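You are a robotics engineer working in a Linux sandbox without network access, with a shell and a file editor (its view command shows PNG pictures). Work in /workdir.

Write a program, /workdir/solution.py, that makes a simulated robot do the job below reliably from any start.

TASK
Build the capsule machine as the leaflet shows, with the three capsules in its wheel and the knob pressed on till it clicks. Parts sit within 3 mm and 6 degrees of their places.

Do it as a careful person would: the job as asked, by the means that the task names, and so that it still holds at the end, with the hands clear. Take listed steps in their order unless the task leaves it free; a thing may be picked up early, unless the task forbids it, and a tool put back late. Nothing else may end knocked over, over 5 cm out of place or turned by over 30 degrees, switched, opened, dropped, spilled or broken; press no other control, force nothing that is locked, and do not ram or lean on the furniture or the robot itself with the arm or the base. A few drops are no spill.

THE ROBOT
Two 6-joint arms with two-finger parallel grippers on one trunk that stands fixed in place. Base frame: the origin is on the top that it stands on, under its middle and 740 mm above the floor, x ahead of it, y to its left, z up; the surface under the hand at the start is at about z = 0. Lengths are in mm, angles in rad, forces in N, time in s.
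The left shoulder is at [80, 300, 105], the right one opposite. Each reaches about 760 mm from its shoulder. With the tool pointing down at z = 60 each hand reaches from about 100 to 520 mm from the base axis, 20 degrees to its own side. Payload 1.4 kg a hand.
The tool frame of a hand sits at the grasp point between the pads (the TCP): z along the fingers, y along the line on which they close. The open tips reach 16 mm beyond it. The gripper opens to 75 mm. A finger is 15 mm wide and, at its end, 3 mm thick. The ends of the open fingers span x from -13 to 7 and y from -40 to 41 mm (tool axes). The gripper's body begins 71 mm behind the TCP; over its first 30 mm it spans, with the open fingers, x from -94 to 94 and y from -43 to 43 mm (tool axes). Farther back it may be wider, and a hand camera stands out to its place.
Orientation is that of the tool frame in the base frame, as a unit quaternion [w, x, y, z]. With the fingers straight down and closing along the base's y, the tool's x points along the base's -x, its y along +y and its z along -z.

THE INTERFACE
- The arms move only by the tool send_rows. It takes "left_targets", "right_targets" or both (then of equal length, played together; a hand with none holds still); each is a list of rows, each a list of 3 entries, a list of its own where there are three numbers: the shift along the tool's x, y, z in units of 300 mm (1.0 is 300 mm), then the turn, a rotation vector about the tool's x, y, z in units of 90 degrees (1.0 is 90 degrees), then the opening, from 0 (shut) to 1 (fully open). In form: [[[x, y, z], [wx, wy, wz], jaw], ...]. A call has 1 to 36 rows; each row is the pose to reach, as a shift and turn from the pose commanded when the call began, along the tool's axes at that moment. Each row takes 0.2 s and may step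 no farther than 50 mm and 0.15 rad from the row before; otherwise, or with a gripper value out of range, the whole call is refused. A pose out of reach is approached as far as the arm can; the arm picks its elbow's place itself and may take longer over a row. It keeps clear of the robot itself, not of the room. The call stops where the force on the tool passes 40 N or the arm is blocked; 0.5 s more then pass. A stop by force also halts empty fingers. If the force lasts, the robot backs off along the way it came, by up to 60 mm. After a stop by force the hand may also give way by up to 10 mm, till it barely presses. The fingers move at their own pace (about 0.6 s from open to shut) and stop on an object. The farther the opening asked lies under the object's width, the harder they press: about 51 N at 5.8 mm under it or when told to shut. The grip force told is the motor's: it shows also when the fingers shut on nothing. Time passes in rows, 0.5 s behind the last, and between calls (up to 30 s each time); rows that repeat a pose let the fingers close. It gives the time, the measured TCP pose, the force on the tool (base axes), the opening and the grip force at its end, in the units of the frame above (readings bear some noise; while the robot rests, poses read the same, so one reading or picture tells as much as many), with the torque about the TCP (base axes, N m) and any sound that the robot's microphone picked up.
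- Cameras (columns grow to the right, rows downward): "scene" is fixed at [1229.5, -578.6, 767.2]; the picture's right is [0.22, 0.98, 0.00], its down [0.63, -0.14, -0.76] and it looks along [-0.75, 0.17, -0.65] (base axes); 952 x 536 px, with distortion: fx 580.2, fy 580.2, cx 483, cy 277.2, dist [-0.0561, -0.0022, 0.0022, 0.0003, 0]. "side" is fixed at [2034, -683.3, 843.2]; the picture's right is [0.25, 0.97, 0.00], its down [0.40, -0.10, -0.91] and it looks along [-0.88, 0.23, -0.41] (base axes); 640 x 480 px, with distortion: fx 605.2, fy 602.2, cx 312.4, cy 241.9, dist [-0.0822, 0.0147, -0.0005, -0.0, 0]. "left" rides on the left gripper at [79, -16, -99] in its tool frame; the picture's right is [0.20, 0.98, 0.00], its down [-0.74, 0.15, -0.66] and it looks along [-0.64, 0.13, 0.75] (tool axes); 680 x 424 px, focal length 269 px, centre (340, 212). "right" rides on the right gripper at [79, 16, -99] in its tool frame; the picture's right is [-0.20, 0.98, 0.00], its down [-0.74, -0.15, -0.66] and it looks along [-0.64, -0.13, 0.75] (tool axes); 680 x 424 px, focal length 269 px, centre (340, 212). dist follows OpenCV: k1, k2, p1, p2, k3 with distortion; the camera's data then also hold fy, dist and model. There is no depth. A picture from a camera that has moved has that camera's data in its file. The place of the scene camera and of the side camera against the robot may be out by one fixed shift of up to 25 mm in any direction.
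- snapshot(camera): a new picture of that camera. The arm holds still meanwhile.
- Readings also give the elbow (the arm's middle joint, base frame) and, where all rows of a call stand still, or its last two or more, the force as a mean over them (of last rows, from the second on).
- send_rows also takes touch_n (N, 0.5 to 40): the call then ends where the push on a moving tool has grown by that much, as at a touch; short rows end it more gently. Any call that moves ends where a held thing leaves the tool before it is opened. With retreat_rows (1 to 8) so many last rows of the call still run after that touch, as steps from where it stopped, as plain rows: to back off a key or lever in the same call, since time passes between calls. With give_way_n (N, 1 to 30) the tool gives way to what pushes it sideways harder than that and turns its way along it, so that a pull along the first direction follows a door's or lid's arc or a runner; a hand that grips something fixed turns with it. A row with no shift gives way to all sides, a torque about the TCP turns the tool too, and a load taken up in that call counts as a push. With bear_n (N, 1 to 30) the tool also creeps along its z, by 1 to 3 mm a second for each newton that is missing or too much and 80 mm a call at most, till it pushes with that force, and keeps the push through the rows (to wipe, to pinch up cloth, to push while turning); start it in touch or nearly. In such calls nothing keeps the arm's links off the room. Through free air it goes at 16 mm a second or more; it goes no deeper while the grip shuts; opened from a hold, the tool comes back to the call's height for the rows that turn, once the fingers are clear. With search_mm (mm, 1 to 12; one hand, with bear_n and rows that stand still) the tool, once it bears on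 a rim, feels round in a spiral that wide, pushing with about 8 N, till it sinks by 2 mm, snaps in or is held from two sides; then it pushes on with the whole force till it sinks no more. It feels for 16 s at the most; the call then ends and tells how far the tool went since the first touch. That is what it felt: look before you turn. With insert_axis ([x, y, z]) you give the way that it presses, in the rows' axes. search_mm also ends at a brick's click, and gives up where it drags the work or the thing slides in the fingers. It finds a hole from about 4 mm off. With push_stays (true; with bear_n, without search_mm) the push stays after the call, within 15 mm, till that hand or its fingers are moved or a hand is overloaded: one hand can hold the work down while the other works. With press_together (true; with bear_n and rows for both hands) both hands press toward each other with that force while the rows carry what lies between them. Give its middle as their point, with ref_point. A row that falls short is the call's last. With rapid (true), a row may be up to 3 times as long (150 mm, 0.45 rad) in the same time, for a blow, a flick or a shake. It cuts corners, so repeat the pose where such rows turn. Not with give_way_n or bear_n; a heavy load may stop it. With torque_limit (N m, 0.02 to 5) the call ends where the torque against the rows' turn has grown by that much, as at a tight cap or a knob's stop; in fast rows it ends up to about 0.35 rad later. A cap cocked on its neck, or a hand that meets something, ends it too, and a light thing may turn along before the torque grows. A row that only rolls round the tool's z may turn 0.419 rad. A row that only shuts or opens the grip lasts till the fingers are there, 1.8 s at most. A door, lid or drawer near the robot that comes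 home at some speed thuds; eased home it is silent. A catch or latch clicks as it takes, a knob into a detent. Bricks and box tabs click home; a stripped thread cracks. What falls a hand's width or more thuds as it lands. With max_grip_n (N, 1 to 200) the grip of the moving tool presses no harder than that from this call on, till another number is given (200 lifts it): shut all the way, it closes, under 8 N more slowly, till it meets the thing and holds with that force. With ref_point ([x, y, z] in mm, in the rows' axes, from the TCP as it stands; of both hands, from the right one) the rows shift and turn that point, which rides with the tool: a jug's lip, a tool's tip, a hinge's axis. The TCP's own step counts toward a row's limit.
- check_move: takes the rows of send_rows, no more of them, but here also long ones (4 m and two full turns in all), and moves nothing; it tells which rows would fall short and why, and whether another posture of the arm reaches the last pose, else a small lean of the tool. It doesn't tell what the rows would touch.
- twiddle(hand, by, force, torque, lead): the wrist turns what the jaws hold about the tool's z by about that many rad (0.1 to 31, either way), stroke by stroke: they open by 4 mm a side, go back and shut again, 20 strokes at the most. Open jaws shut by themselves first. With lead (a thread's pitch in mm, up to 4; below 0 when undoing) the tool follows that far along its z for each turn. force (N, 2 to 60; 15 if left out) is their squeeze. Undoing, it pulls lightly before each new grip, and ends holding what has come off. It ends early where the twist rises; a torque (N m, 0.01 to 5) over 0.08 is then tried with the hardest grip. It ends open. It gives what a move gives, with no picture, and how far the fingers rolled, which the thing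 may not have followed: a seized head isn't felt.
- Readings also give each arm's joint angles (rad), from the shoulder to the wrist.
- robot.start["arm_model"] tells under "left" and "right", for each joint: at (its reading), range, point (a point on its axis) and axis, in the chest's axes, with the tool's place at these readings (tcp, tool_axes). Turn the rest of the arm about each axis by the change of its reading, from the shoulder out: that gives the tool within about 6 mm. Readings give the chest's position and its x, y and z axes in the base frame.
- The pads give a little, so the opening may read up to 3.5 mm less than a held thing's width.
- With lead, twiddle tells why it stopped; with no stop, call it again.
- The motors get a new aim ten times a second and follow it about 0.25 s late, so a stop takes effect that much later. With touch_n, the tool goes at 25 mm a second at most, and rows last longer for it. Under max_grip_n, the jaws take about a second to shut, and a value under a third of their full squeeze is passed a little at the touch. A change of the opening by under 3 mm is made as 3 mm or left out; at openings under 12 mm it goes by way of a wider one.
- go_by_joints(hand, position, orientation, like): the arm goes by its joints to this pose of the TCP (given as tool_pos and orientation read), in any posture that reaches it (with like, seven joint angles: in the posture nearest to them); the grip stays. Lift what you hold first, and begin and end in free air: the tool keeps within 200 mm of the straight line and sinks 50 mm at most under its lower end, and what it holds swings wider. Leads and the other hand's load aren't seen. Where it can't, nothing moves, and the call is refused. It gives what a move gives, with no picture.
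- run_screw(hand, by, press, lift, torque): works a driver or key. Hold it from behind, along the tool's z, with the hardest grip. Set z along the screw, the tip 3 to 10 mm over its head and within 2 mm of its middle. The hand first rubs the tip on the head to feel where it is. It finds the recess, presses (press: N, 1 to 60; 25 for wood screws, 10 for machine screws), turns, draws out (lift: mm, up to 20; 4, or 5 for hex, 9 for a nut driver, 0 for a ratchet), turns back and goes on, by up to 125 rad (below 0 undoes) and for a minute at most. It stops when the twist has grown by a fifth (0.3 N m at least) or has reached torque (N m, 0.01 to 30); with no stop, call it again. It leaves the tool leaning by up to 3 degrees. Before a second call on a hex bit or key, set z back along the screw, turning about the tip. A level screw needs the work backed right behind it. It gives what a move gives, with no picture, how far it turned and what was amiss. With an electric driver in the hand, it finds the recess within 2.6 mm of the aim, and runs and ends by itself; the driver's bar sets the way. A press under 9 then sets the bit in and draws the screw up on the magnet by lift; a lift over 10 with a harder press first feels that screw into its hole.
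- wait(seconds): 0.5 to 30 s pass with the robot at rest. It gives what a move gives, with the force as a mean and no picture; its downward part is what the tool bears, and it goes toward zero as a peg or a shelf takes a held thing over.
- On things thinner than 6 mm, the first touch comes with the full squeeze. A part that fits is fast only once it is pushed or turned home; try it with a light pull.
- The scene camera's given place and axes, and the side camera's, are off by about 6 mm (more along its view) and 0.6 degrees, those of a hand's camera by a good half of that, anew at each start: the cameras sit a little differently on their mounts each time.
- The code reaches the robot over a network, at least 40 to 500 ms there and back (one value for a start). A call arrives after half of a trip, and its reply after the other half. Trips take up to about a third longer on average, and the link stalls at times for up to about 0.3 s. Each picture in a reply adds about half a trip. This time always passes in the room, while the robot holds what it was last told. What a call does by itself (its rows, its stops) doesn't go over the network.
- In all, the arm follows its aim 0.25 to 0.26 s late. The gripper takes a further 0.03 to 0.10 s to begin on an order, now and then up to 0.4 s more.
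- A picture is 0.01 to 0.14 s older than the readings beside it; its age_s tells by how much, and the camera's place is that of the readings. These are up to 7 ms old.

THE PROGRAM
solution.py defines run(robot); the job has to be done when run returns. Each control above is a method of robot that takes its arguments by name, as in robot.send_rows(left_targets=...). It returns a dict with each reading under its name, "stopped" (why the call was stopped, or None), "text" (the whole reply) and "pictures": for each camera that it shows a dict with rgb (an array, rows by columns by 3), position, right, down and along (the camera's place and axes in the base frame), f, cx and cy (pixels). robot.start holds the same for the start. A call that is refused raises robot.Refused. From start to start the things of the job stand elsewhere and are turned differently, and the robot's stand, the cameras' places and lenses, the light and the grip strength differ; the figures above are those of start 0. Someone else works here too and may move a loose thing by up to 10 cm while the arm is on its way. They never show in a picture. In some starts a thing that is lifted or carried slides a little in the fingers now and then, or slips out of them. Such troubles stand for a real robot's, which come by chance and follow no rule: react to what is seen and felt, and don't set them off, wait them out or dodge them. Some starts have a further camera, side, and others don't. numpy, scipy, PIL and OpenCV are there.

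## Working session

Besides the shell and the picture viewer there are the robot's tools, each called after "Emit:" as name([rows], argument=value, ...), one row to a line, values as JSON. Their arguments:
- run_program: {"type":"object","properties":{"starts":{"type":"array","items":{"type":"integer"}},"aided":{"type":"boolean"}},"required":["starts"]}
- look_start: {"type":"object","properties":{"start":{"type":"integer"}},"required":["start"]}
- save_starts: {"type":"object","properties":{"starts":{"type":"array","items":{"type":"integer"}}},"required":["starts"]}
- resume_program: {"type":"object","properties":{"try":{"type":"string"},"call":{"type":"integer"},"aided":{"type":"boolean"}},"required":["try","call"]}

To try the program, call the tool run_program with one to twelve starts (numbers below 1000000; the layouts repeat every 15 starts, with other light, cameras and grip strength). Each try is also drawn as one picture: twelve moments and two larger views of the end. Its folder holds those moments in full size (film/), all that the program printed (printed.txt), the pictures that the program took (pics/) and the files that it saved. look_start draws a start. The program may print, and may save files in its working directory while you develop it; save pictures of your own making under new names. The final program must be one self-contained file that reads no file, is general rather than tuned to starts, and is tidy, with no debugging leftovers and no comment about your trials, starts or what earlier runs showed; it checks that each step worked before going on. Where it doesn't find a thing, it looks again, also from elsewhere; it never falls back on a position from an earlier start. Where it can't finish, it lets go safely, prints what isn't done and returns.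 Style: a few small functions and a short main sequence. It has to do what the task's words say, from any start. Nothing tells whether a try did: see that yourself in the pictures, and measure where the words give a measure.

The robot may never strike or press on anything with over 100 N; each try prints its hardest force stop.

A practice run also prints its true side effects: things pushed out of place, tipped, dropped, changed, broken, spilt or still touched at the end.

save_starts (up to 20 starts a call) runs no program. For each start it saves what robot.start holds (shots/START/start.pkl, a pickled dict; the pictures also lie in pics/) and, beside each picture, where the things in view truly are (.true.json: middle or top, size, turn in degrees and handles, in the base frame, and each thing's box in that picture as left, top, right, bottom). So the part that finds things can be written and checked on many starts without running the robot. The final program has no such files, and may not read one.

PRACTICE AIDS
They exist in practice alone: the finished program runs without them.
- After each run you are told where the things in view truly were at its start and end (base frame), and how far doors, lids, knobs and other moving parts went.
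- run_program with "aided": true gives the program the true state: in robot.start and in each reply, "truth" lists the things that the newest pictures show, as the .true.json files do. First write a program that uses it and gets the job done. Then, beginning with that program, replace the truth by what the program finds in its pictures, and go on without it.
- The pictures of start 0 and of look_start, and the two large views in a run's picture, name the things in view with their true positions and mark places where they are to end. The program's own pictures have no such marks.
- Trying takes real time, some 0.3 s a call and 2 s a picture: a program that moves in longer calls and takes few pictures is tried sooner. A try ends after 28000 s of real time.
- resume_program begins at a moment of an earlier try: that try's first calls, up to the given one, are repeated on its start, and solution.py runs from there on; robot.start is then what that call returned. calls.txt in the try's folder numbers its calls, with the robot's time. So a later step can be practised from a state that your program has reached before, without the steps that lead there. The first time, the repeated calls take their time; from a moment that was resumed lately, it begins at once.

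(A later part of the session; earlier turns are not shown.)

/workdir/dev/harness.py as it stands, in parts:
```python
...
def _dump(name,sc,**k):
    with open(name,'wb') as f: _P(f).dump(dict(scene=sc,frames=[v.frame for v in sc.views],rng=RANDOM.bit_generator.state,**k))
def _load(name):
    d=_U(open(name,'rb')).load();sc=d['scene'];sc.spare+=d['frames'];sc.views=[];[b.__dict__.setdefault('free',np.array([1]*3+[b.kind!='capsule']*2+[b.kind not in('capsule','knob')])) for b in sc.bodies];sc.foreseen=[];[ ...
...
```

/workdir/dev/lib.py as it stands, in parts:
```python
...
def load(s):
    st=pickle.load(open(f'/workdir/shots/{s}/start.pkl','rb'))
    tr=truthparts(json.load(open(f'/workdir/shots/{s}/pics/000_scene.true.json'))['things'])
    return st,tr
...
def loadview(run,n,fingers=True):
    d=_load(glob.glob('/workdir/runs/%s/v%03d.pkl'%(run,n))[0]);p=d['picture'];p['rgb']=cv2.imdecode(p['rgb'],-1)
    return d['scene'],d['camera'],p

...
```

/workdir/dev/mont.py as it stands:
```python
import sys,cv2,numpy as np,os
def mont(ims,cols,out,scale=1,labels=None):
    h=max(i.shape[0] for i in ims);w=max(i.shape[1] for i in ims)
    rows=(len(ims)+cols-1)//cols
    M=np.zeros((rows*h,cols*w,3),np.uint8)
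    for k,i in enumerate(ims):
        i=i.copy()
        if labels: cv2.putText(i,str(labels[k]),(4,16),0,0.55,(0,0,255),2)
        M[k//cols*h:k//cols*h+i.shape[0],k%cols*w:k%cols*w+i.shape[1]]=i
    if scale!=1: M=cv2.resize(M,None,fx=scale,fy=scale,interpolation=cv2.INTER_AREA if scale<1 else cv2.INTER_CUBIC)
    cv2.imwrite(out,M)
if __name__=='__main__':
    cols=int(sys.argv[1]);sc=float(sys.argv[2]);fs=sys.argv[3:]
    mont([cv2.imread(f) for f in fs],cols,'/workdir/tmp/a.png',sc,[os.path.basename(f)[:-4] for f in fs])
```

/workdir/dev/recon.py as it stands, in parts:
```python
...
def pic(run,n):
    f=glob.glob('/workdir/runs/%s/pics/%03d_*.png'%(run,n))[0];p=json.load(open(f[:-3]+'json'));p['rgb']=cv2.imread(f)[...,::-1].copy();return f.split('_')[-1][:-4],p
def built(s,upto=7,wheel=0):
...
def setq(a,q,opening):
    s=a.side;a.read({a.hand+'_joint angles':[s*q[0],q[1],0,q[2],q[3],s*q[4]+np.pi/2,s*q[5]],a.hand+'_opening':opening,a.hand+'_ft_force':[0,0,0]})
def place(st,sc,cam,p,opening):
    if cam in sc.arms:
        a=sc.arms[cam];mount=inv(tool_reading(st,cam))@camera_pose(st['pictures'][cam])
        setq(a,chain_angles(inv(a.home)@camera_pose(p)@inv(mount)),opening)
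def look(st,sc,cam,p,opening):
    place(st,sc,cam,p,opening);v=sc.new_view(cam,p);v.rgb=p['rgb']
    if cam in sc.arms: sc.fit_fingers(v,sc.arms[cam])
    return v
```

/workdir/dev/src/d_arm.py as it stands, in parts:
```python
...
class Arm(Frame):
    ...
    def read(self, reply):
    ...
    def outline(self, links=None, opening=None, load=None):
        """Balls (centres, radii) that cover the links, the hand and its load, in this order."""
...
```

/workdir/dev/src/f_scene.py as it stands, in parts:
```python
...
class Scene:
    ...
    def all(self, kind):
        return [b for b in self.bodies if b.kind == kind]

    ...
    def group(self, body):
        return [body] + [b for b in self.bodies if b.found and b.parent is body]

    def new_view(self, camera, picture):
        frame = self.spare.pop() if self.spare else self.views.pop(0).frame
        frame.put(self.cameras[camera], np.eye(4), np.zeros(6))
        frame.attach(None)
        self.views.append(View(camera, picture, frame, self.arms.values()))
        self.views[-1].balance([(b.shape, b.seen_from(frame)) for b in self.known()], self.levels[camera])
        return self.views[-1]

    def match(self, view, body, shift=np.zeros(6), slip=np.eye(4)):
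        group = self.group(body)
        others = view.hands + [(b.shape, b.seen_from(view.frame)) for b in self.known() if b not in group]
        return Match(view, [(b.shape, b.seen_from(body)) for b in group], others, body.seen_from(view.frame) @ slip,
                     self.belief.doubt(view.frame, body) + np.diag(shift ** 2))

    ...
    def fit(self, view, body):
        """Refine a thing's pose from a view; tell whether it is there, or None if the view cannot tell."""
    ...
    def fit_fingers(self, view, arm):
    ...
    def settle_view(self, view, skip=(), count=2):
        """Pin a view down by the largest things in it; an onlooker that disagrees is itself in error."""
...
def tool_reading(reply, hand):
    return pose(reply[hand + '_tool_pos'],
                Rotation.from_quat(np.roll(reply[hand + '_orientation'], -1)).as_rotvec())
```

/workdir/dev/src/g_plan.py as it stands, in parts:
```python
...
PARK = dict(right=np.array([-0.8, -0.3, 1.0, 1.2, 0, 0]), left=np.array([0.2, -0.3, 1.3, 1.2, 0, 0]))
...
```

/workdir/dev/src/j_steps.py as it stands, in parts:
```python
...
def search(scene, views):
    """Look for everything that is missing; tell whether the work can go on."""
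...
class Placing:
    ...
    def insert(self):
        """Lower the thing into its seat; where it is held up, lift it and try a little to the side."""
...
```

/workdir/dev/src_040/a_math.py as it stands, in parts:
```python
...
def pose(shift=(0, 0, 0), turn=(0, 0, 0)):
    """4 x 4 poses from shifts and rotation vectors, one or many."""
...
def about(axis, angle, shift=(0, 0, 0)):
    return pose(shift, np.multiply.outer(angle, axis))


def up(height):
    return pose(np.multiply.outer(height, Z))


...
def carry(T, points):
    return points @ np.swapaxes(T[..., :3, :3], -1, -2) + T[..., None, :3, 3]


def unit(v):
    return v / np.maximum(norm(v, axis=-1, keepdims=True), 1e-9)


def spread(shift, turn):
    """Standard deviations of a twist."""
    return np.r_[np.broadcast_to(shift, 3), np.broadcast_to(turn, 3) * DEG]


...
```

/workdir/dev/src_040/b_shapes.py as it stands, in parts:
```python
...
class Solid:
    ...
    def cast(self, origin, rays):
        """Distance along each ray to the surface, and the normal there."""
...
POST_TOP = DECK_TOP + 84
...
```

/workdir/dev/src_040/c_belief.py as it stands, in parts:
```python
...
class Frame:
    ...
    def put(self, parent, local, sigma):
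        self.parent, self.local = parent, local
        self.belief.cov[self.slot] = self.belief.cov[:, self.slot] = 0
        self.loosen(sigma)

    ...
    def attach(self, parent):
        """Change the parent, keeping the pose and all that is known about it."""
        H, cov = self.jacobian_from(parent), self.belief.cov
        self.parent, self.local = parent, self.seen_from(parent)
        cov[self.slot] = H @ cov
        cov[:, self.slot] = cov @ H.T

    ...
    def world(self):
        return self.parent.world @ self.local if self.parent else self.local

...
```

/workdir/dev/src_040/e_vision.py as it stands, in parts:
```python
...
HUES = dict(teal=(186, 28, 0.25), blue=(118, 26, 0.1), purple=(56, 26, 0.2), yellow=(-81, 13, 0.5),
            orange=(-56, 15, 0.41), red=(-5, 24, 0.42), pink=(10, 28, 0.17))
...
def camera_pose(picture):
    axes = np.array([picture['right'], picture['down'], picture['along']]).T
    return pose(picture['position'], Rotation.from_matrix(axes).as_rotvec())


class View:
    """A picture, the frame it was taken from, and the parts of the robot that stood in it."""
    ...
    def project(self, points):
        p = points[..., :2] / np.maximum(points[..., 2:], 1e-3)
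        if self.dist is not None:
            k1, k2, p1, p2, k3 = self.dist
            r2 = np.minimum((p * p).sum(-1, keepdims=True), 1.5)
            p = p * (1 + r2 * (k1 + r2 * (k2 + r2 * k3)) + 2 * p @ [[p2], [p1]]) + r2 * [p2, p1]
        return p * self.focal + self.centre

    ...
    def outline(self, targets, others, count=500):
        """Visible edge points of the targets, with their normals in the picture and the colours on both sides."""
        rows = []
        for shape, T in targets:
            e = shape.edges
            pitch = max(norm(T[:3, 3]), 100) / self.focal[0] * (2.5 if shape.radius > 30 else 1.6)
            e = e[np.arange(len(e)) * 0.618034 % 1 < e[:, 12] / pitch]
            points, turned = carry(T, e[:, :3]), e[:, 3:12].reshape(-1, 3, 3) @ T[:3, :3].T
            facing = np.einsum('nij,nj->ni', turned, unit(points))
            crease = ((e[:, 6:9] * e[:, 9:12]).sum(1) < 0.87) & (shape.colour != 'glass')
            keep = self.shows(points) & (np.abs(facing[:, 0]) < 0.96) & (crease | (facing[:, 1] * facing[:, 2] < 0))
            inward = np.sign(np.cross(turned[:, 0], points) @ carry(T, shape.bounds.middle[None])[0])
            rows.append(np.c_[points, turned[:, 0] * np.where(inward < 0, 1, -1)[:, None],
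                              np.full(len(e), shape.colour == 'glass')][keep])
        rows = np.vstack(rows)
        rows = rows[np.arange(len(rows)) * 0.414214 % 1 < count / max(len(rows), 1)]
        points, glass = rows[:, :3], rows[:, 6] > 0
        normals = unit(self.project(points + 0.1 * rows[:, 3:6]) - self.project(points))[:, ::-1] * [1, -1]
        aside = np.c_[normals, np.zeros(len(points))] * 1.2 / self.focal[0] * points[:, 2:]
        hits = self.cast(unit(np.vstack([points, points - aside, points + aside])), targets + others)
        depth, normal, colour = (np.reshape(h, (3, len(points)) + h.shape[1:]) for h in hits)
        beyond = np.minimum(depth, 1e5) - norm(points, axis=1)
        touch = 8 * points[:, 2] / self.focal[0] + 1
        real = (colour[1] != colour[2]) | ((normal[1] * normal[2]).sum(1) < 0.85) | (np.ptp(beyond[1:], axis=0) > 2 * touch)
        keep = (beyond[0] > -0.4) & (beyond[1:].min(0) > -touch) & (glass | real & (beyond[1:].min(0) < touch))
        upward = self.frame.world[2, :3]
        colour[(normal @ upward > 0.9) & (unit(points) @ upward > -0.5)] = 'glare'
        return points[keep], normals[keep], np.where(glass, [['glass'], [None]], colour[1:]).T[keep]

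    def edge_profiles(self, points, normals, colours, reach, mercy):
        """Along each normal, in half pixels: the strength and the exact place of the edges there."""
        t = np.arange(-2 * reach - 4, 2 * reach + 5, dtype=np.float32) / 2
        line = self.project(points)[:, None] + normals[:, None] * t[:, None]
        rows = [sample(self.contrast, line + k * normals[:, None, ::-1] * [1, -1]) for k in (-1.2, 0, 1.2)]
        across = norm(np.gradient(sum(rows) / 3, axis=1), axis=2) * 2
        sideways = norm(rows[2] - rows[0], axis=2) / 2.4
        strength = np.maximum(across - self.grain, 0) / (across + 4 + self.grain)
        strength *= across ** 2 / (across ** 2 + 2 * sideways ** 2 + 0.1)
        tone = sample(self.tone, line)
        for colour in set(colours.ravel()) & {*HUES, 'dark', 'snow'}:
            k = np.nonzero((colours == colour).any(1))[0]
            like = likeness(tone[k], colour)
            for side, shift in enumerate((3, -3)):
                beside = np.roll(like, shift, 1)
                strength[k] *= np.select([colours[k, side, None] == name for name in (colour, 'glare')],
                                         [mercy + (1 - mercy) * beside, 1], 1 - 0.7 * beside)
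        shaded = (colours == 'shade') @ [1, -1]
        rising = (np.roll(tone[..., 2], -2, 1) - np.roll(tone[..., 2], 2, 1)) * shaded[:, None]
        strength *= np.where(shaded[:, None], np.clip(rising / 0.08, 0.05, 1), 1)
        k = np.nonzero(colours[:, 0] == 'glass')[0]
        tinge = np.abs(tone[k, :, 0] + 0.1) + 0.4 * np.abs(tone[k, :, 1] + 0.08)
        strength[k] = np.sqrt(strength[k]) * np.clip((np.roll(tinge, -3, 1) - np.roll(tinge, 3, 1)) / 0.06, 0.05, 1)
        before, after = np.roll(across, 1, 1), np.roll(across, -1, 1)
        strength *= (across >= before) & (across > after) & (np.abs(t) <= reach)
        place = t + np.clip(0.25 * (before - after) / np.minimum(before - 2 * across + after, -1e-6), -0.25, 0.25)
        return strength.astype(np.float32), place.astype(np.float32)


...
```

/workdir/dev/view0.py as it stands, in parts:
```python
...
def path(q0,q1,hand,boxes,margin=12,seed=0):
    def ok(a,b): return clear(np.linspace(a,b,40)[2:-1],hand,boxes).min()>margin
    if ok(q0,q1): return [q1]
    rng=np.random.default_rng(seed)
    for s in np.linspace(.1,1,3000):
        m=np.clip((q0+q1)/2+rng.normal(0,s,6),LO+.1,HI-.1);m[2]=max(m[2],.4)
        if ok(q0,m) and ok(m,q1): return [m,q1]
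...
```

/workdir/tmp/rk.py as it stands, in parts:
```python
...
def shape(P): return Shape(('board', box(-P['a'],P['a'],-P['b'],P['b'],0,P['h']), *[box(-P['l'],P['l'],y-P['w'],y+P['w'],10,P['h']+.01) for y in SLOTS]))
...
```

View /workdir/tmp/a.png

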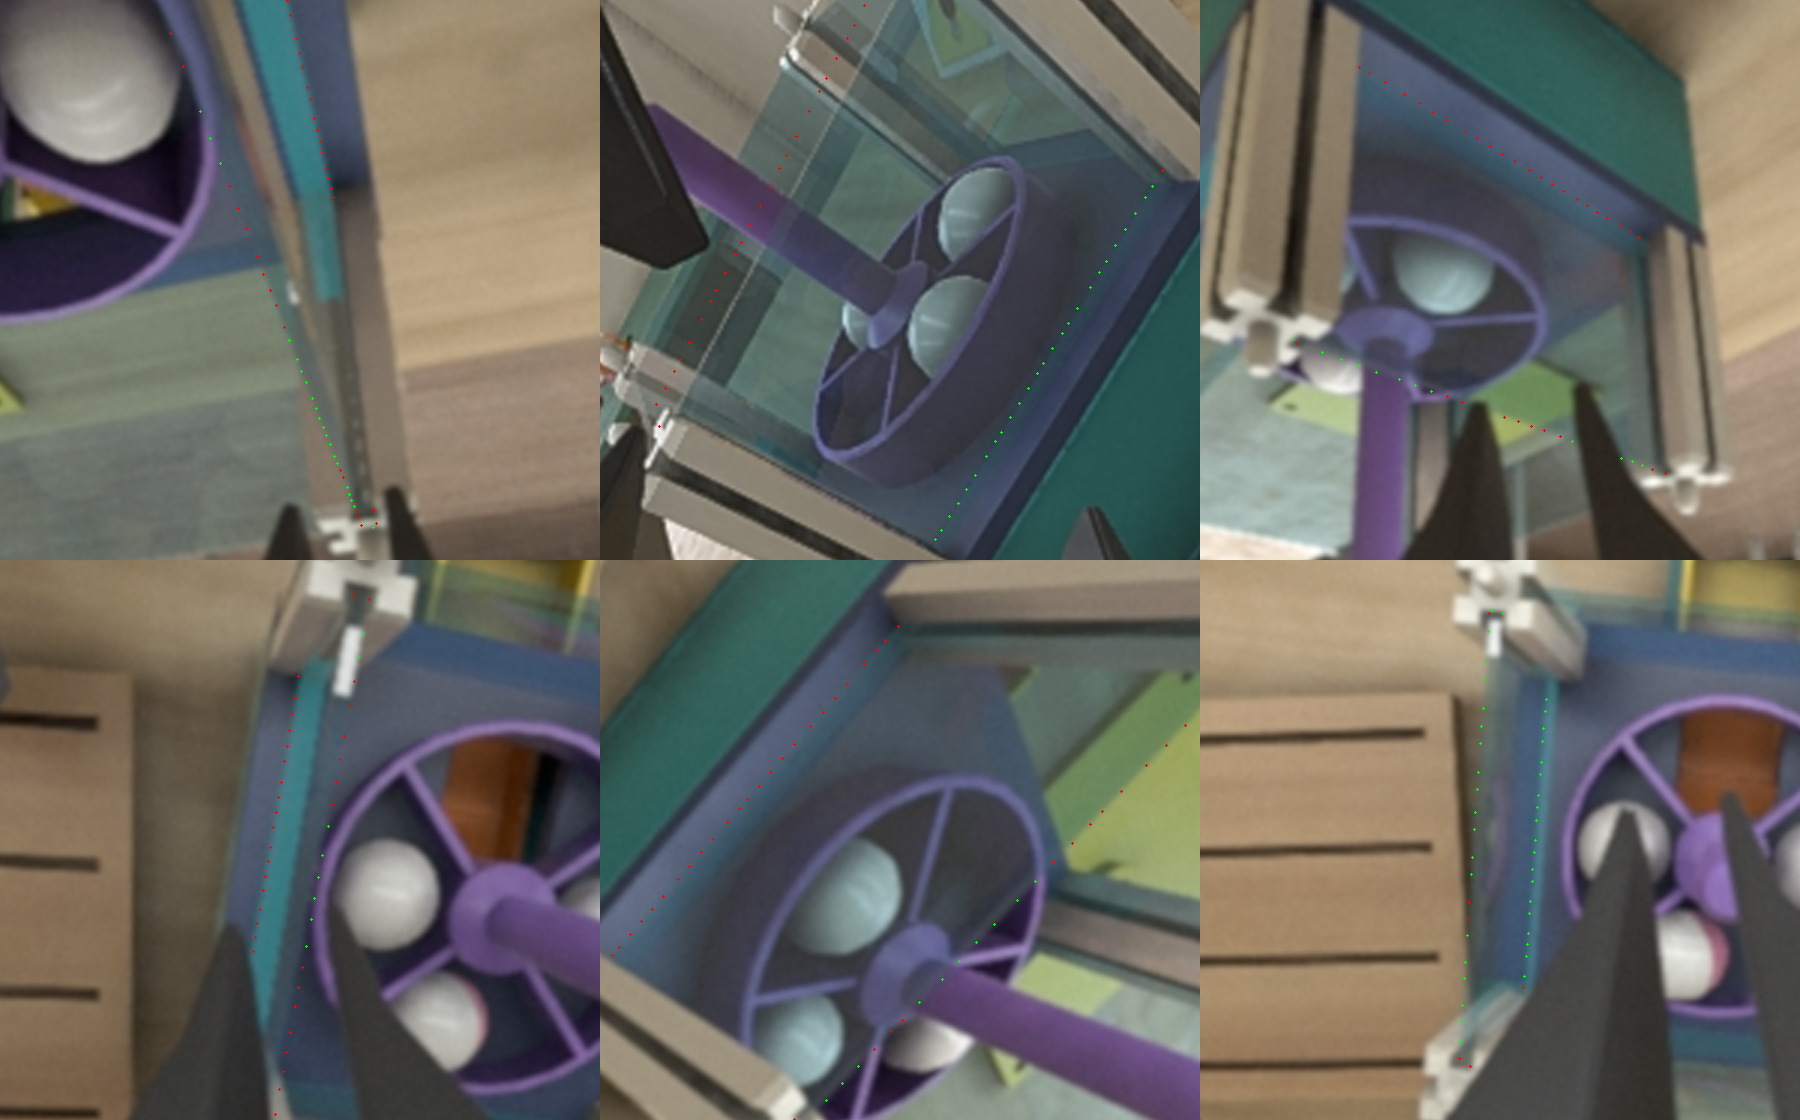

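```bash
cd /workdir; mkdir -p tmp/ds; cat > tmp/mk.py <<'E'
exec(open('/workdir/dev/recon.py').read())
for s in map(int,sys.argv[1:]):
    run='062_start%d'%s;st,sc=built(s);seats=sc.steps[6]
    ns=sorted(int(os.path.basename(f).split('_')[0]) for f in glob.glob('runs/%s/pics/*.json'%run))
    J={n:(f.split('_')[-1][:-5],json.load(open(f))) for n in ns if n>500 for f in glob.glob('runs/%s/pics/%03d_*.json'%(run,n))}
    mount=inv(tool_reading(st,'right'))@camera_pose(st['pictures']['right']);at={k:[] for k in range(4)}
    for n,(cam,p) in J.items():
        if cam=='right':
            T=camera_pose(p)@inv(mount)
            for k,seat in enumerate(seats):
                L=inv(sc.housing.world@seat.place)@T
                if abs(L[1,3])<28 and abs(L[0,3])<45 and 40<L[2,3]<190 and abs(L[1,1])>.96: at[k].append((n,L[2,3]))
    span={}
    for k,v in at.items():
        low=[n for n,z in v if z<112]
        if low: span[k]=(min(n for n,z in v if n>max(low)-70)-5,max(low)+1)
    print(s,span,flush=True)
    if len(span)<4: continue
    lo,hi=min(a for a,b in span.values())-45,max(b for a,b in span.values())+20
    use=[n for n in J if lo<=n<=hi and not any(a<=n<=b for a,b in span.values())]
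    op={}
    for rep in range(2):
        for n in use:
            cam,p=pic(run,n)
            for a in sc.arms.values(): setq(a,PARK[a.hand],75)
            place(st,sc,*J[max(m for m in J if m<=n and J[m][0]=='right')],14)
            if cam=='scene' and any(J.get(n-d,[0])[0]=='left' for d in range(12)): place(st,sc,*J[max(m for m in J if m<=n and J[m][0]=='left')],75)
            o=75 if cam=='left' else 14 if any(0<n-b<12 for a,b in span.values()) else 33 if n<lo+15 else 22
            v=look(st,sc,cam,p,o);ok=sc.fit(v,sc.housing)
            if not rep:
                sc.fit(v,sc.rack)
                if ok: [sc.fit(v,b) for b in sc.all('capsule')+sc.all('wheel')]
            elif ok: _dump('tmp/ds/%d_%d.pkl'%(s,n),sc,filled=[n>span[k][1] for k in range(4)])
E
ls shots | tr '\n' ' '
```

```text
0 1 10 100 101 102 103 104 106 107 109 11 110 111 112 113 114 115 116 117 118 119 12 120 121 122 123 123456 124 125 126 127 128 129 13 130 131 132 133 134 136 137 14 15 16 17 19 2 20 21 22 23 24 25 257 259 26 27 28 29 33 4 48 5 5003 6 62 7 70 77777 8 9 
```

Emit:
save_starts(starts=[256,260,261,262,263,264,265,266])

```text
shots/256: start.pkl, pics/000_scene.true.json, pics/000_right.true.json, pics/000_left.true.json, pics/000_side.true.json
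shots/260: start.pkl, pics/000_scene.true.json, pics/000_right.true.json, pics/000_left.true.json, pics/000_side.true.json
shots/261: start.pkl, pics/000_scene.true.json, pics/000_right.true.json, pics/000_left.true.json, pics/000_side.true.json
shots/262: start.pkl, pics/000_scene.true.json, pics/000_right.true.json, pics/000_left.true.json, pics/000_side.true.json
shots/263: start.pkl, pics/000_scene.true.json, pics/000_right.true.json, pics/000_left.true.json, pics/000_side.true.json
shots/264: start.pkl, pics/000_scene.true.json, pics/000_right.true.json, pics/000_left.true.json, pics/000_side.true.json
shots/265: start.pkl, pics/000_scene.true.json, pics/000_right.true.json, pics/000_left.true.json, pics/000_side.true.json
shots/266: start.pkl, pics/000_scene.true.json, pics/000_right.true.json, pics/000_left.true.json, pics/000_side.true.json
```

```bash
cd /workdir; time (python tmp/mk.py 256 257 259 260 261 & python tmp/mk.py 262 263 264 265 266; wait); ls tmp/ds | wc -l
```

```text
256 {0: (874, 901), 1: (1018, 1045), 2: (927, 989), 3: (1077, 1106)}
262 {0: (980, 986), 1: (895, 929), 2: (1168, 1197), 3: (1016, 1046)}
257 {0: (1092, 1124), 1: (1213, 1256), 2: (1017, 1068), 3: (1152, 1189)}
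259 {0: (960, 993), 1: (1023, 1049), 2: (857, 863), 3: (891, 931)}
263 {1: (1131, 1156), 2: (1021, 1055), 3: (1205, 1211)}
264 {0: (1004, 1045), 1: (1067, 1101), 2: (1126, 1159), 3: (945, 980)}
265 {0: (874, 904), 1: (984, 1020), 2: (820, 852), 3: (929, 963)}
260 {0: (1079, 1113), 1: (869, 906), 2: (951, 963), 3: (983, 1017)}
266 {0: (1089, 1122), 1: (1144, 1185), 2: (1023, 1065), 3: (1208, 1254)}
261 {0: (965, 1009), 1: (785, 819), 2: (933, 945), 3: (843, 880)}
195
real	1m5.450s
user	1m44.136s
sys	0m1.667s
```

```bash
cd /workdir; cat > tmp/ev.py <<'E'
exec(open('/workdir/dev/recon.py').read())
import inspect,textwrap
src=textwrap.dedent(inspect.getsource(View.edge_profiles))
old="np.clip((np.roll(tinge, -3, 1) - np.roll(tinge, 3, 1)) / 0.06, 0.05, 1)"
D=lambda x:"(np.roll(%s, -3, 1) - np.roll(%s, 3, 1))"%(x,x)
V=dict(base=old,both="np.clip(np.maximum(%s,%s)/0.06,.05,1)"%(D('tinge'),D('tone[k,:,0]')),red="np.clip(%s/0.05,.05,1)"%D('tone[k,:,0]'),red2="np.clip((%s-.01)/0.04,.02,1)"%D('tone[k,:,0]'))
F={}
for k,e in V.items(): exec(src.replace(old,e));F[k]=edge_profiles
R=[]
files=sorted(glob.glob('tmp/ds/*.pkl'))+[f for f in glob.glob('tmp/r259_*.pkl') if int(f[9:-4])>1069]
for f in files[int(sys.argv[1])::2]:
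    s,n=map(int,os.path.basename(f).lstrip('r')[:-4].split('_'));d=_load(f);sc=d['scene'];cam,p=pic('062_start%d'%s,n);v=sc.new_view(cam,p)
    if cam!='scene': sc.fit_fingers(v,sc.arms[cam])
    for k,b in enumerate(sc.all('pane')):
        q=[]
        for name in V:
            View.edge_profiles=F[name];m=sc.match(v,b,spread([0,0,2],0));q.append(m.quality)
        if m.count>=20:
            e=inv(b.world)@v.frame.world;inside=np.sign(e[1,3])==np.sign((inv(b.world)@sc.housing.world)[1,3])
            R.append((s,n,'slr'.index(cam[0]),k,d.get('filled',[1]*4)[k],inside,m.count,*q))
np.save('tmp/ev%s.npy'%sys.argv[1],R)
E
time (python tmp/ev.py 0 & python tmp/ev.py 1; wait); cat > tmp/ev2.py <<'E'
import numpy as np
np.set_printoptions(precision=2,suppress=True,linewidth=170)
R=np.vstack([np.load('tmp/ev0.npy'),np.load('tmp/ev1.npy')])
for filled in (1,0):
  for cam in (0,1):
    for ins in (1,0):
        r=R[(R[:,4]==filled)&((R[:,2]>0)==cam)&(R[:,5]==ins)]
        print('filled',filled,'hand',cam,'inside',ins,len(r),' | '.join('%s >.5 %.2f'%(np.quantile(q,[.1,.5,.9]),(q>.5).mean()) for q in r[:,7:].T))
r=R[(R[:,4]==0)&(R[:,7:].max(1)>.5)&(R[:,2]>0)];print(r[np.lexsort((r[:,1],r[:,0]))])
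E
python tmp/ev2.py
```

```text
filled 1 hand 0 inside 1 40 [0.66 0.74 0.87] >.5 0.93 | [0.75 0.82 0.87] >.5 1.00 | [0.73 0.81 0.87] >.5 1.00 | [0.73 0.81 0.87] >.5 1.00
filled 1 hand 0 inside 0 33 [0.42 0.52 0.73] >.5 0.58 | [0.6  0.75 0.83] >.5 1.00 | [0.6  0.71 0.81] >.5 0.97 | [0.54 0.68 0.82] >.5 0.94
filled 1 hand 1 inside 1 71 [0.55 0.77 0.85] >.5 0.97 | [0.69 0.8  0.86] >.5 1.00 | [0.69 0.8  0.86] >.5 1.00 | [0.68 0.79 0.86] >.5 1.00
filled 1 hand 1 inside 0 81 [0.38 0.72 0.82] >.5 0.74 | [0.65 0.79 0.85] >.5 0.95 | [0.64 0.78 0.85] >.5 0.95 | [0.62 0.78 0.85] >.5 0.95
filled 0 hand 0 inside 1 31 [0.07 0.28 0.38] >.5 0.03 | [0.07 0.29 0.39] >.5 0.03 | [0.06 0.28 0.36] >.5 0.03 | [0.03 0.22 0.33] >.5 0.00
filled 0 hand 0 inside 0 49 [0.16 0.22 0.28] >.5 0.00 | [0.2  0.25 0.29] >.5 0.00 | [0.15 0.23 0.28] >.5 0.00 | [0.09 0.17 0.22] >.5 0.00
filled 0 hand 1 inside 1 122 [0.09 0.21 0.51] >.5 0.12 | [0.1  0.26 0.54] >.5 0.16 | [0.08 0.25 0.51] >.5 0.11 | [0.02 0.17 0.45] >.5 0.07
filled 0 hand 1 inside 0 67 [0.04 0.14 0.35] >.5 0.04 | [0.04 0.14 0.4 ] >.5 0.09 | [0.04 0.13 0.38] >.5 0.09 | [0.03 0.12 0.34] >.5 0.07
[[ 256.    832.      1.      0.      0.      1.     33.      0.8     0.83    0.81    0.8 ]
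 [ 256.    832.      1.      1.      0.      1.     28.      0.68    0.68    0.57    0.42]
 [ 256.    832.      1.      2.      0.      1.     26.      0.65    0.65    0.62    0.58]
 [ 256.    847.      1.      0.      0.      1.     32.      0.83    0.85    0.54    0.75]
 [ 256.    847.      1.      1.      0.      1.     26.      0.7     0.7     0.58    0.45]
 [ 256.    847.      1.      2.      0.      1.     26.      0.66    0.66    0.62    0.59]
 [ 257.    973.      1.      0.      0.      1.     27.      0.69    0.71    0.72    0.59]
 [ 257.    977.      1.      0.      0.      1.     25.      0.71    0.73    0.77    0.68]
 [ 257.    991.      1.      0.      0.      1.     26.      0.72    0.74    0.74    0.63]
 [ 257.   1004.      2.      0.      0.      1.     54.      0.51    0.52    0.51    0.46]
 [ 259.    816.      2.      0.      0.      1.     54.      0.26    0.54    0.58    0.35]
 [ 259.    842.      1.      0.      0.      0.     32.      0.82    0.85    0.78    0.79]
 [ 259.    846.      1.      0.      0.      0.     31.      0.8     0.86    0.74    0.84]
 [ 259.    868.      2.      0.      0.      1.     29.      0.25    0.54    0.58    0.37]
 [ 259.   1009.      2.      1.      0.      0.     24.      0.28    0.59    0.59    0.58]
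 [ 260.    931.      1.      3.      0.      1.     39.      0.5     0.51    0.39    0.32]
 [ 260.    937.      1.      3.      0.      1.     37.      0.51    0.51    0.35    0.23]
 [ 260.    941.      1.      3.      0.      1.     38.      0.5     0.51    0.4     0.3 ]
 [ 261.    774.      2.      0.      0.      1.     50.      0.74    0.58    0.57    0.52]
 [ 261.    783.      2.      0.      0.      1.     30.      0.65    0.66    0.11    0.05]
 [ 261.    911.      2.      2.      0.      0.     63.      0.4     0.59    0.59    0.57]
 [ 261.    918.      2.      2.      0.      0.     65.      0.39    0.56    0.54    0.5 ]
 [ 262.   1126.      1.      2.      0.      1.     21.      0.19    0.5     0.49    0.45]
 [ 264.    903.      1.      0.      0.      1.     30.      0.83    0.83    0.37    0.78]
 [ 265.    873.      2.      1.      0.      0.     24.      0.58    0.58    0.54    0.52]]
real	0m24.283s
user	0m42.353s
sys	0m0.473s
```

```bash
cd /workdir; cat > tmp/var.py <<'E'
import inspect,textwrap
src=textwrap.dedent(inspect.getsource(View.edge_profiles))
old="np.clip((np.roll(tinge, -3, 1) - np.roll(tinge, 3, 1)) / 0.06, 0.05, 1)"
D=lambda x:"(np.roll(%s, -3, 1) - np.roll(%s, 3, 1))"%(x,x)
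V=dict(base=old,red2="np.clip((%s-.01)/0.04,.02,1)"%D('tone[k,:,0]'),abs5="np.clip((%s-.01)/0.04,.02,1)"%D('np.abs(tone[k,:,0]+.5)'),mix="np.clip((%s-.01)/0.045,.02,1)"%D('(np.abs(tone[k,:,0]+.5)+.2*np.abs(tone[k,:,1]+.08))'))
F={}
for k,e in V.items(): exec(src.replace(old,e));F[k]=edge_profiles
E
python - <<'E'
s=open('/workdir/tmp/ev.py').read();a=s.index('import inspect');b=s.index('R=[]');open('/workdir/tmp/ev.py','w').write(s[:a]+"exec(open('tmp/var.py').read())\n"+s[b:])
E
(python tmp/ev.py 0 & python tmp/ev.py 1; wait); python tmp/ev2.py | head -8
cat > tmp/ev3.py <<'E'
exec(open('/workdir/dev/lib.py').read());exec(open('tmp/var.py').read())
H=[];K=[];L=[]
for run in sys.argv[1:]:
    for f in sorted(glob.glob('runs/%s/v*.pkl'%run)):
        n=int(f[-7:-4]);sc,cam,p=loadview(run,n)
        held=[a.held for a in sc.arms.values() if a.held and a.held.kind=='pane']
        flat=[b for b in sc.all('pane') if b.found and b.parent is None]
        if not(held or flat or n%4==0 and sc.rack.found): continue
        View.edge_profiles=F['base'];v=sc.new_view(cam,p)
        if cam in sc.arms and not sc.arms[cam].held: sc.fit_fingers(v,sc.arms[cam])
        sc.settle_view(v)
        for b,out in [(b,H) for b in held]+[(b,L) for b in flat]+[(b,K) for b in sc.group(sc.rack)[1:]]:
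            View.edge_profiles=F['base']
            if out is K: sc.fit(v,sc.rack)
            ms=[]
            for name in V: View.edge_profiles=F[name];ms.append(sc.match(v,b))
            if ms[0].count>=20:
                out.append([n,cam=='left',ms[0].count]+[m.quality for m in ms]+[norm(v.project(carry(m.pose,b.shape.bounds.corners))-v.project(carry(ms[0].pose,b.shape.bounds.corners)),axis=1).min() for m in ms[1:]])
for nm,A in dict(held=H,rack=K,flat=L).items():
    if A: A=np.array(A);print(sys.argv[1],nm,len(A),' | '.join('%s >.5 %.2f'%(np.quantile(q,[.1,.5,.9]),(q>.5).mean()) for q in A[:,3:7].T),np.quantile(A[:,7:],.9,axis=0))
E
time (python tmp/ev3.py 036_start208 & python tmp/ev3.py 046_start222 060_start226; wait)
```

```text
filled 1 hand 0 inside 1 40 [0.66 0.74 0.87] >.5 0.93 | [0.73 0.81 0.87] >.5 1.00 | [0.73 0.81 0.87] >.5 1.00 | [0.74 0.81 0.87] >.5 1.00
filled 1 hand 0 inside 0 33 [0.42 0.52 0.73] >.5 0.58 | [0.54 0.69 0.82] >.5 0.94 | [0.54 0.69 0.82] >.5 0.94 | [0.53 0.7  0.81] >.5 0.94
filled 1 hand 1 inside 1 71 [0.55 0.77 0.85] >.5 0.97 | [0.65 0.79 0.86] >.5 1.00 | [0.65 0.79 0.86] >.5 1.00 | [0.66 0.79 0.85] >.5 1.00
filled 1 hand 1 inside 0 81 [0.38 0.72 0.82] >.5 0.74 | [0.62 0.78 0.85] >.5 0.95 | [0.62 0.78 0.85] >.5 0.95 | [0.64 0.78 0.84] >.5 0.96
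filled 0 hand 0 inside 1 32 [0.08 0.28 0.38] >.5 0.03 | [0.03 0.21 0.33] >.5 0.00 | [0.03 0.21 0.33] >.5 0.00 | [0.05 0.22 0.33] >.5 0.00
filled 0 hand 0 inside 0 48 [0.17 0.23 0.28] >.5 0.00 | [0.09 0.17 0.23] >.5 0.00 | [0.09 0.17 0.23] >.5 0.00 | [0.09 0.17 0.2 ] >.5 0.00
filled 0 hand 1 inside 1 122 [0.09 0.21 0.51] >.5 0.12 | [0.02 0.17 0.45] >.5 0.08 | [0.02 0.17 0.45] >.5 0.08 | [0.03 0.16 0.46] >.5 0.09
filled 0 hand 1 inside 0 70 [0.04 0.14 0.39] >.5 0.06 | [0.03 0.11 0.4 ] >.5 0.09 | [0.03 0.11 0.4 ] >.5 0.10 | [0.03 0.12 0.33] >.5 0.09
046_start222 held 72 [0.59 0.77 0.84] >.5 0.94 | [0.6  0.78 0.86] >.5 0.99 | [0.6  0.78 0.86] >.5 0.99 | [0.58 0.78 0.85] >.5 0.99 [0.17 0.16 0.13]
046_start222 rack 88 [0.72 0.83 0.87] >.5 1.00 | [0.54 0.83 0.87] >.5 0.92 | [0.58 0.83 0.87] >.5 0.92 | [0.59 0.83 0.87] >.5 0.92 [0.26 0.2  0.17]
036_start208 held 33 [0.65 0.76 0.82] >.5 1.00 | [0.74 0.79 0.84] >.5 0.97 | [0.72 0.79 0.84] >.5 0.97 | [0.7  0.78 0.84] >.5 1.00 [0.14 0.12 0.15]
036_start208 rack 112 [0.63 0.76 0.85] >.5 1.00 | [0.61 0.74 0.85] >.5 1.00 | [0.61 0.73 0.85] >.5 0.96 | [0.61 0.73 0.85] >.5 0.96 [0.53 0.48 0.49]
real	0m34.074s
user	0m50.201s
sys	0m1.201s
```

```bash
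cd /workdir; python - <<'E'
s=open('tmp/var.py').read()
a=s.index('V=dict');b=s.index('F={}')
s=s[:a]+'''V=dict(base=old,m1="np.clip(np.maximum(%s/.06,(%s-.01)/0.04),.05,1)"%(D('tinge'),D('tone[k,:,0]')),m2="np.clip(np.maximum(%s/.06,(%s-.015)/0.04),.04,1)"%(D('tinge'),D('tone[k,:,0]')),m3="np.clip((np.maximum(%s,%s)-.01)/0.045,.04,1)"%(D('tinge'),D('tone[k,:,0]')))\n'''+s[b:]
open('tmp/var.py','w').write(s)
E
(python tmp/ev.py 0 & python tmp/ev.py 1; wait); python tmp/ev2.py | head -8; (python tmp/ev3.py 036_start208 & python tmp/ev3.py 046_start222 060_start226; wait)
```

```text
filled 1 hand 0 inside 1 39 [0.65 0.74 0.87] >.5 0.92 | [0.75 0.82 0.86] >.5 1.00 | [0.74 0.81 0.86] >.5 1.00 | [0.75 0.81 0.87] >.5 1.00
filled 1 hand 0 inside 0 34 [0.42 0.52 0.73] >.5 0.59 | [0.6  0.74 0.81] >.5 1.00 | [0.59 0.74 0.81] >.5 1.00 | [0.58 0.73 0.8 ] >.5 1.00
filled 1 hand 1 inside 1 71 [0.55 0.77 0.85] >.5 0.97 | [0.69 0.79 0.86] >.5 1.00 | [0.69 0.8  0.85] >.5 1.00 | [0.68 0.8  0.86] >.5 1.00
filled 1 hand 1 inside 0 81 [0.38 0.72 0.82] >.5 0.74 | [0.65 0.78 0.85] >.5 0.95 | [0.65 0.78 0.85] >.5 0.95 | [0.65 0.79 0.84] >.5 0.95
filled 0 hand 0 inside 1 31 [0.07 0.28 0.38] >.5 0.03 | [0.07 0.29 0.38] >.5 0.03 | [0.07 0.26 0.37] >.5 0.03 | [0.07 0.26 0.37] >.5 0.03
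filled 0 hand 0 inside 0 47 [0.17 0.22 0.28] >.5 0.00 | [0.18 0.24 0.29] >.5 0.00 | [0.16 0.23 0.3 ] >.5 0.00 | [0.16 0.23 0.29] >.5 0.00
filled 0 hand 1 inside 1 127 [0.09 0.21 0.55] >.5 0.13 | [0.09 0.27 0.55] >.5 0.13 | [0.08 0.25 0.51] >.5 0.12 | [0.07 0.22 0.52] >.5 0.10
filled 0 hand 1 inside 0 64 [0.05 0.15 0.39] >.5 0.06 | [0.05 0.15 0.49] >.5 0.11 | [0.04 0.14 0.49] >.5 0.11 | [0.04 0.14 0.46] >.5 0.11
046_start222 held 72 [0.59 0.77 0.84] >.5 0.94 | [0.67 0.8  0.86] >.5 0.99 | [0.65 0.79 0.86] >.5 0.99 | [0.65 0.8  0.86] >.5 0.99 [0.08 0.05 0.07]
046_start222 rack 88 [0.72 0.83 0.87] >.5 1.00 | [0.78 0.84 0.87] >.5 1.00 | [0.77 0.84 0.87] >.5 1.00 | [0.77 0.84 0.87] >.5 1.00 [0.04 0.05 0.1 ]
036_start208 held 33 [0.65 0.76 0.82] >.5 1.00 | [0.76 0.8  0.85] >.5 1.00 | [0.76 0.8  0.85] >.5 1.00 | [0.76 0.8  0.85] >.5 1.00 [0.14 0.15 0.16]
036_start208 rack 112 [0.63 0.76 0.85] >.5 1.00 | [0.7  0.79 0.85] >.5 1.00 | [0.7  0.78 0.85] >.5 1.00 | [0.69 0.78 0.85] >.5 1.00 [0.28 0.27 0.28]
```

```bash
cd /workdir; python - <<'E'
import sys;sys.path.insert(0,'dev');from ed import sub
sub('e','''        tinge = np.abs(tone[k, :, 0] + 0.1) + 0.4 * np.abs(tone[k, :, 1] + 0.08)
        strength[k] = np.sqrt(strength[k]) * np.clip((np.roll(tinge, -3, 1) - np.roll(tinge, 3, 1)) / 0.06, 0.05, 1)
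''','''        tinges = np.array([tone[k, :, 0], np.abs(tone[k, :, 0] + 0.1) + 0.4 * np.abs(tone[k, :, 1] + 0.08)])
        fading = (np.roll(tinges, -3, 2) - np.roll(tinges, 3, 2)).max(0)
        strength[k] = np.sqrt(strength[k]) * np.clip((fading - 0.01) / 0.045, 0.04, 1)
''')
E
cat > tmp/hc.py <<'E'
import glob,re
for f in sorted(glob.glob('runs/036*/log.txt')+glob.glob('runs/040*/log.txt')):
    s='';on=0
    for m in open(f):
        if 'ADVANCE lid' in m: on=1;s+='|L '
        if 'ADVANCE knob' in m: s+='|K '
        if '] view' in m: cam=m.split()[-1][0]
        r=re.search(r'fit v\d+ housing (\w+) q(\S+) n(\d+)',m)
        if on and r and int(r[3])>=20: s+='%s%s%s '%(cam,dict(T='',F='-',N='?')[r[1][0]],r[2][2:]+('/'+r[3])*(r[1]=='False'))
    print(f.split('/')[1][-3:],s)
E
python tmp/hc.py
cat > tmp/r257.py <<'E'
exec(open('/workdir/dev/recon.py').read())
run='062_start257';st=load(257)[0];sc=_load(sorted(glob.glob('tmp/ds/257_12*.pkl'))[-1])['scene'];I=[]
lid=sc.all('lid')[0];lid.put(sc.housing,up(POST_TOP+52),spread(4,2));lid.attach(None);lid.found=True
for n in [1288,1289]:
    setq(sc.arms['left'],PARK['left'],75);place(st,sc,*pic(run,1289),31)
    cam,p=pic(run,n);v=look(st,sc,cam,p,31);sc.fit(v,lid);m=sc.match(v,sc.housing);print(n,m.quality,m.count,sc.fit(v,sc.housing))
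    P,N,C=v.outline([(s,m.pose@L) for s,L in m.group],m.others,700);s,pl=v.edge_profiles(P,N,C,5,.3);mass=(s*np.exp(-.5*(pl/.7)**2)).sum(1);q=mass/(mass+.1)
    px=v.project(P);c=px.mean(0);k=5 if cam=='scene' else 2
    im=cv2.resize(p['rgb'][...,::-1],None,fx=k,fy=k,interpolation=cv2.INTER_CUBIC)
    for (x,y),qq in list(zip((px+.5)*k,q)): cv2.circle(im,(int(x),int(y)),2,(0,255,0) if qq>.5 else (0,0,255),-1)
    im=np.pad(im,((400,400),(400,400),(0,0)));x,y=(c*k+400).astype(int);I.append(im[y-280:y+280,x-400:x+400])
cv2.imwrite('tmp/a.png',np.hstack(I))
E
python tmp/r257.py
```

```text
196 |L s66 s66 s66 s65 l-49/146 l-49/126 r-57/45 l-45/83 l-48/134 l-48/126 r64 l-45/79 r73 |K s68 s68 s68 s68 r76 l56 r76 l60 r79 l56 r69 
197 |L s58 s58 s55 s55 l59 l57 r-29/30 l55 |K s55 s54 r65 |K s56 s56 s55 r-46/47 r70 r60 r57 r38 r69 s54 s57 r73 
200 |L s54 s55 s53 s56 l55 l56 r57 l54 l59 r48 l53 |K s55 s56 r64 r68 r69 r71 r62 s55 s56 r72 l57 r67 l63 r77 l59 r64 
202 |L s57 s57 s55 s55 l50 l52 r55 l52 |K s55 s56 s57 s55 r68 l54 r67 l55 r78 l-52/136 r73 
203 |L s59 s59 s58 s59 l-44/189 l-47/169 r-41/43 l51 r67 |K s56 s56 s55 s54 r71 l57 r76 l53 r76 l54 r70 l57 r73 
204 |L s59 s59 |L s60 s60 s59 r-46/119 s54 s54 l-52/149 l-47/158 r81 l46 l-51/157 r79 l52 r72 |K s54 s54 s53 s55 r62 l56 r70 l54 r71 l54 r65 
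205 |L s62 s63 s60 s57 l55 l52 r57 l55 l55 l53 r-52/29 l55 |K s60 s60 s59 s59 r64 r68 r55 r62 
207 |L s59 s62 s60 s59 l-51/138 l-46/123 r44 l53 r68 |K s56 s53 s56 s56 r70 l53 r66 l54 r67 l53 r66 l57 r67 
208 
213 |L s55 s54 s52 s52 l56 l52 r59 l59 r71 |K s56 s56 s56 s55 r71 r78 r77 r76 
219 |L s59 s59 s57 s57 l52 l-52/159 r34 l50 l-52/164 r-59/37 l-50/101 r64 |K s58 s59 s59 s58 r59 l-52/103 r68 l-50/99 r68 l-51/106 r69 l-49/101 r62 l-46/103 r66 l-47/92 r67 
221 |L s57 s57 s57 s57 r59 r71 |K s58 s58 r68 r68 r71 r72 r65 s58 s58 r72 l56 r69 l53 r72 l54 r73 
222 |L s62 s64 s62 s62 |K s62 s62 s63 s62 r66 l64 r70 l64 r74 l62 r72 l66 r67 l63 r72 l63 r65 
223 |L s56 s56 s55 s53 r45 r-46/34 r70 |K s57 s57 r68 r70 r70 r70 r72 s57 s57 r70 l57 r74 l62 r72 l61 r76 l59 r70 l57 r67 
224 |L s61 s61 s59 s58 l55 l53 r62 l56 r62 |K s61 s60 s62 s61 r72 l58 r71 l60 r79 l57 r75 
226 |L s63 s63 s58 s58 l55 l53 r51 l51 l56 r54 l54 r66 |K s59 s59 s60 s61 r65 l53 r65 l52 r73 l55 r63 l52 r72 l52 r64 l52 r75 l52 r67 
234 |L s59 s59 s58 s58 r-43/26 r65 |K s57 s62 s62 s62 r65 l63 r58 l62 r69 l64 r60 
1288 0.4818323 94 False
1289 0.5011482 44 True
```

View /workdir/tmp/a.png

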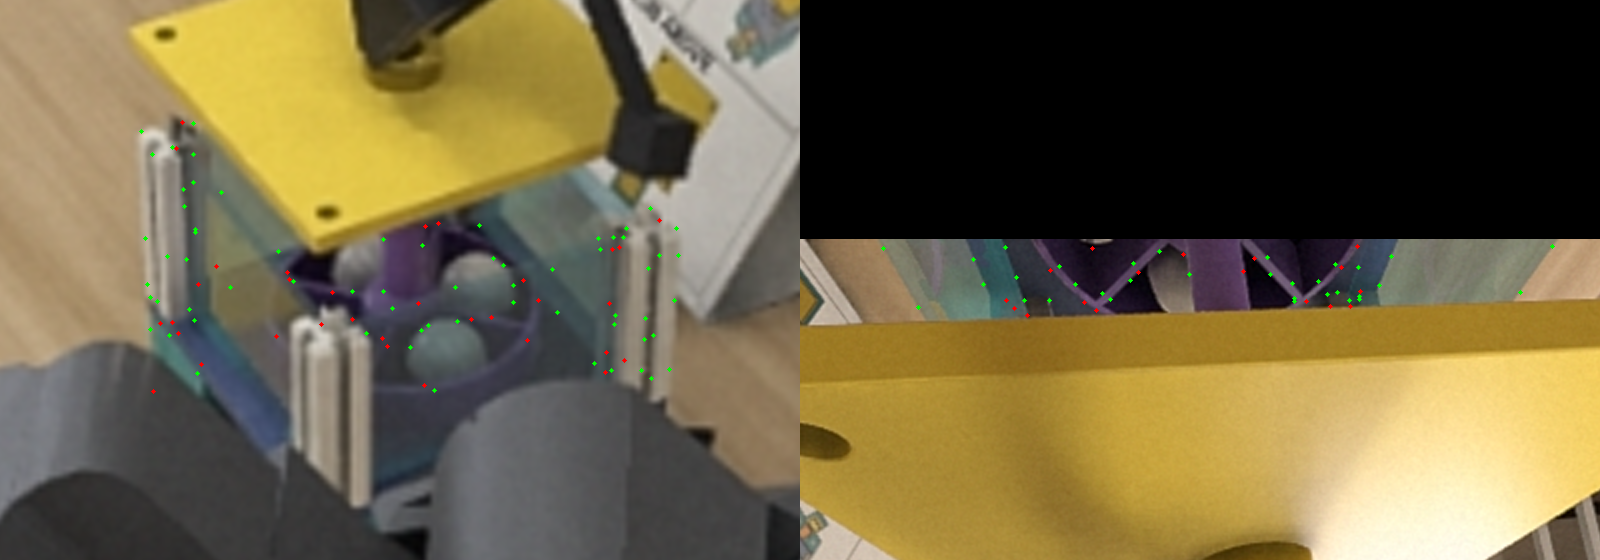

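```bash
cd /workdir; cat > tmp/ev4.py <<'E'
exec(open('/workdir/dev/recon.py').read())
import inspect,textwrap
src=textwrap.dedent(inspect.getsource(View.outline))
def behind(points,targets):
    out=np.zeros(len(points),bool)
    for shape,T in targets:
        if shape.colour=='glass': out|=shape.solids[0].cast(-T[:3,3]@T[:3,:3],unit(points)@T[:3,:3])[0]<norm(points,axis=1)-2
    return out
old="    return points[keep]"
V=dict(base='',dropc="    keep&=glass|~(behind(points,targets)&np.isin(colour[1:].astype(str),[*HUES,'white','snow']).any(0))\n",dropall="    keep&=glass|~behind(points,targets)\n",glare="    colour[:,behind(points,targets)]='glare'\n")
F={}
for k,e in V.items(): exec(src.replace(old,e+old));F[k]=outline
R=[]
files=[(f,0) for f in sorted(glob.glob('tmp/ds/*.pkl'))+glob.glob('tmp/r259_*.pkl')]
for s in (256,260,261,262,264,265,266):
    f=max(glob.glob('tmp/ds/%d_*.pkl'%s),key=lambda f:int(f[11:-4]));ns=sorted(int(os.path.basename(g).split('_')[0]) for g in glob.glob('runs/062_start%d/pics/*.json'%s))
    files+=[(f,n) for n in ns[-13:]]
for f,nn in files[int(sys.argv[1])::2]:
    s,n=map(int,os.path.basename(f).lstrip('r')[:-4].split('_'));d=_load(f);sc=d['scene'];fl=d.get('filled',[1]*4)
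    cam,p=pic('062_start%d'%s,nn or n)
    if nn:
        fl=[1]*4;lid=sc.all('lid')[0];lid.put(sc.housing,up(POST_TOP),spread(.5,.5));lid.found=True;place(load(s)[0],sc,cam,p,75 if cam=='left' else 38)
    if sum(fl)<2: continue
    for b,k in zip(sc.all('pane'),fl): b.found=bool(k)
    View.outline=F['base'];v=sc.new_view(cam,p)
    if cam!='scene': sc.fit_fingers(v,sc.arms[cam])
    ms=[];bad=[]
    for name in V: View.outline=F[name];ms.append(sc.match(v,sc.housing));bad.append(sc.match(v,sc.housing,slip=about(Z,.3,(35,25,0))).quality)
    if ms[0].count>=20: R.append((s,nn or n,'slr'.index(cam[0]),sum(fl)+bool(nn),*[m.quality for m in ms],*[m.count for m in ms],*bad))
np.save('tmp/ev%s.npy'%sys.argv[1],R)
E
time (python tmp/ev4.py 0 & python tmp/ev4.py 1; wait); cat > tmp/ev5.py <<'E'
import numpy as np
np.set_printoptions(precision=2,suppress=True,linewidth=170)
R=np.vstack([np.load('tmp/ev0.npy'),np.load('tmp/ev1.npy')])
for k in (2,3,4,5):
  for cam in (0,1,2):
        r=R[(R[:,3]==k)&(R[:,2]==cam)]
        if len(r): print(k,'slr'[cam],'%2d'%len(r),' | '.join('%s n%3d bad %.2f'%(np.quantile(r[:,4+j],[.1,.5]),np.median(r[:,8+j]),np.quantile(r[:,12+j],.8)) for j in range(4)))
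E
python tmp/ev5.py
```

```text
2 s  7 [0.62 0.66] n209 bad 0.17 | [0.64 0.69] n200 bad 0.18 | [0.64 0.68] n191 bad 0.18 | [0.65 0.69] n209 bad 0.20
2 l  3 [0.67 0.67] n226 bad 0.14 | [0.72 0.72] n197 bad 0.14 | [0.71 0.72] n182 bad 0.12 | [0.73 0.73] n225 bad 0.16
2 r 24 [0.5  0.62] n104 bad 0.17 | [0.51 0.64] n 96 bad 0.17 | [0.51 0.63] n 90 bad 0.20 | [0.51 0.63] n104 bad 0.22
3 s 13 [0.65 0.66] n220 bad 0.17 | [0.69 0.71] n203 bad 0.18 | [0.68 0.7 ] n194 bad 0.18 | [0.69 0.71] n220 bad 0.21
3 l 13 [0.62 0.63] n137 bad 0.16 | [0.64 0.65] n129 bad 0.16 | [0.63 0.64] n119 bad 0.18 | [0.65 0.66] n137 bad 0.20
3 r 23 [0.52 0.57] n103 bad 0.19 | [0.53 0.59] n 96 bad 0.20 | [0.51 0.58] n 89 bad 0.19 | [0.53 0.59] n101 bad 0.19
4 s  5 [0.65 0.66] n243 bad 0.14 | [0.68 0.69] n227 bad 0.16 | [0.67 0.69] n209 bad 0.15 | [0.68 0.69] n243 bad 0.18
4 l  6 [0.65 0.71] n164 bad 0.10 | [0.74 0.77] n139 bad 0.10 | [0.74 0.77] n116 bad 0.09 | [0.73 0.77] n165 bad 0.15
4 r 30 [0.48 0.56] n168 bad 0.11 | [0.52 0.6 ] n146 bad 0.12 | [0.53 0.61] n128 bad 0.13 | [0.54 0.61] n168 bad 0.13
5 s 12 [0.54 0.59] n182 bad 0.11 | [0.58 0.65] n167 bad 0.13 | [0.58 0.66] n161 bad 0.14 | [0.56 0.63] n182 bad 0.14
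5 l 21 [0.54 0.57] n130 bad 0.13 | [0.64 0.68] n107 bad 0.16 | [0.63 0.68] n102 bad 0.18 | [0.61 0.66] n128 bad 0.17
5 r 39 [0.42 0.6 ] n 68 bad 0.14 | [0.43 0.6 ] n 68 bad 0.14 | [0.42 0.6 ] n 65 bad 0.14 | [0.41 0.6 ] n 68 bad 0.14
real	0m37.962s
user	1m7.798s
sys	0m0.604s
```

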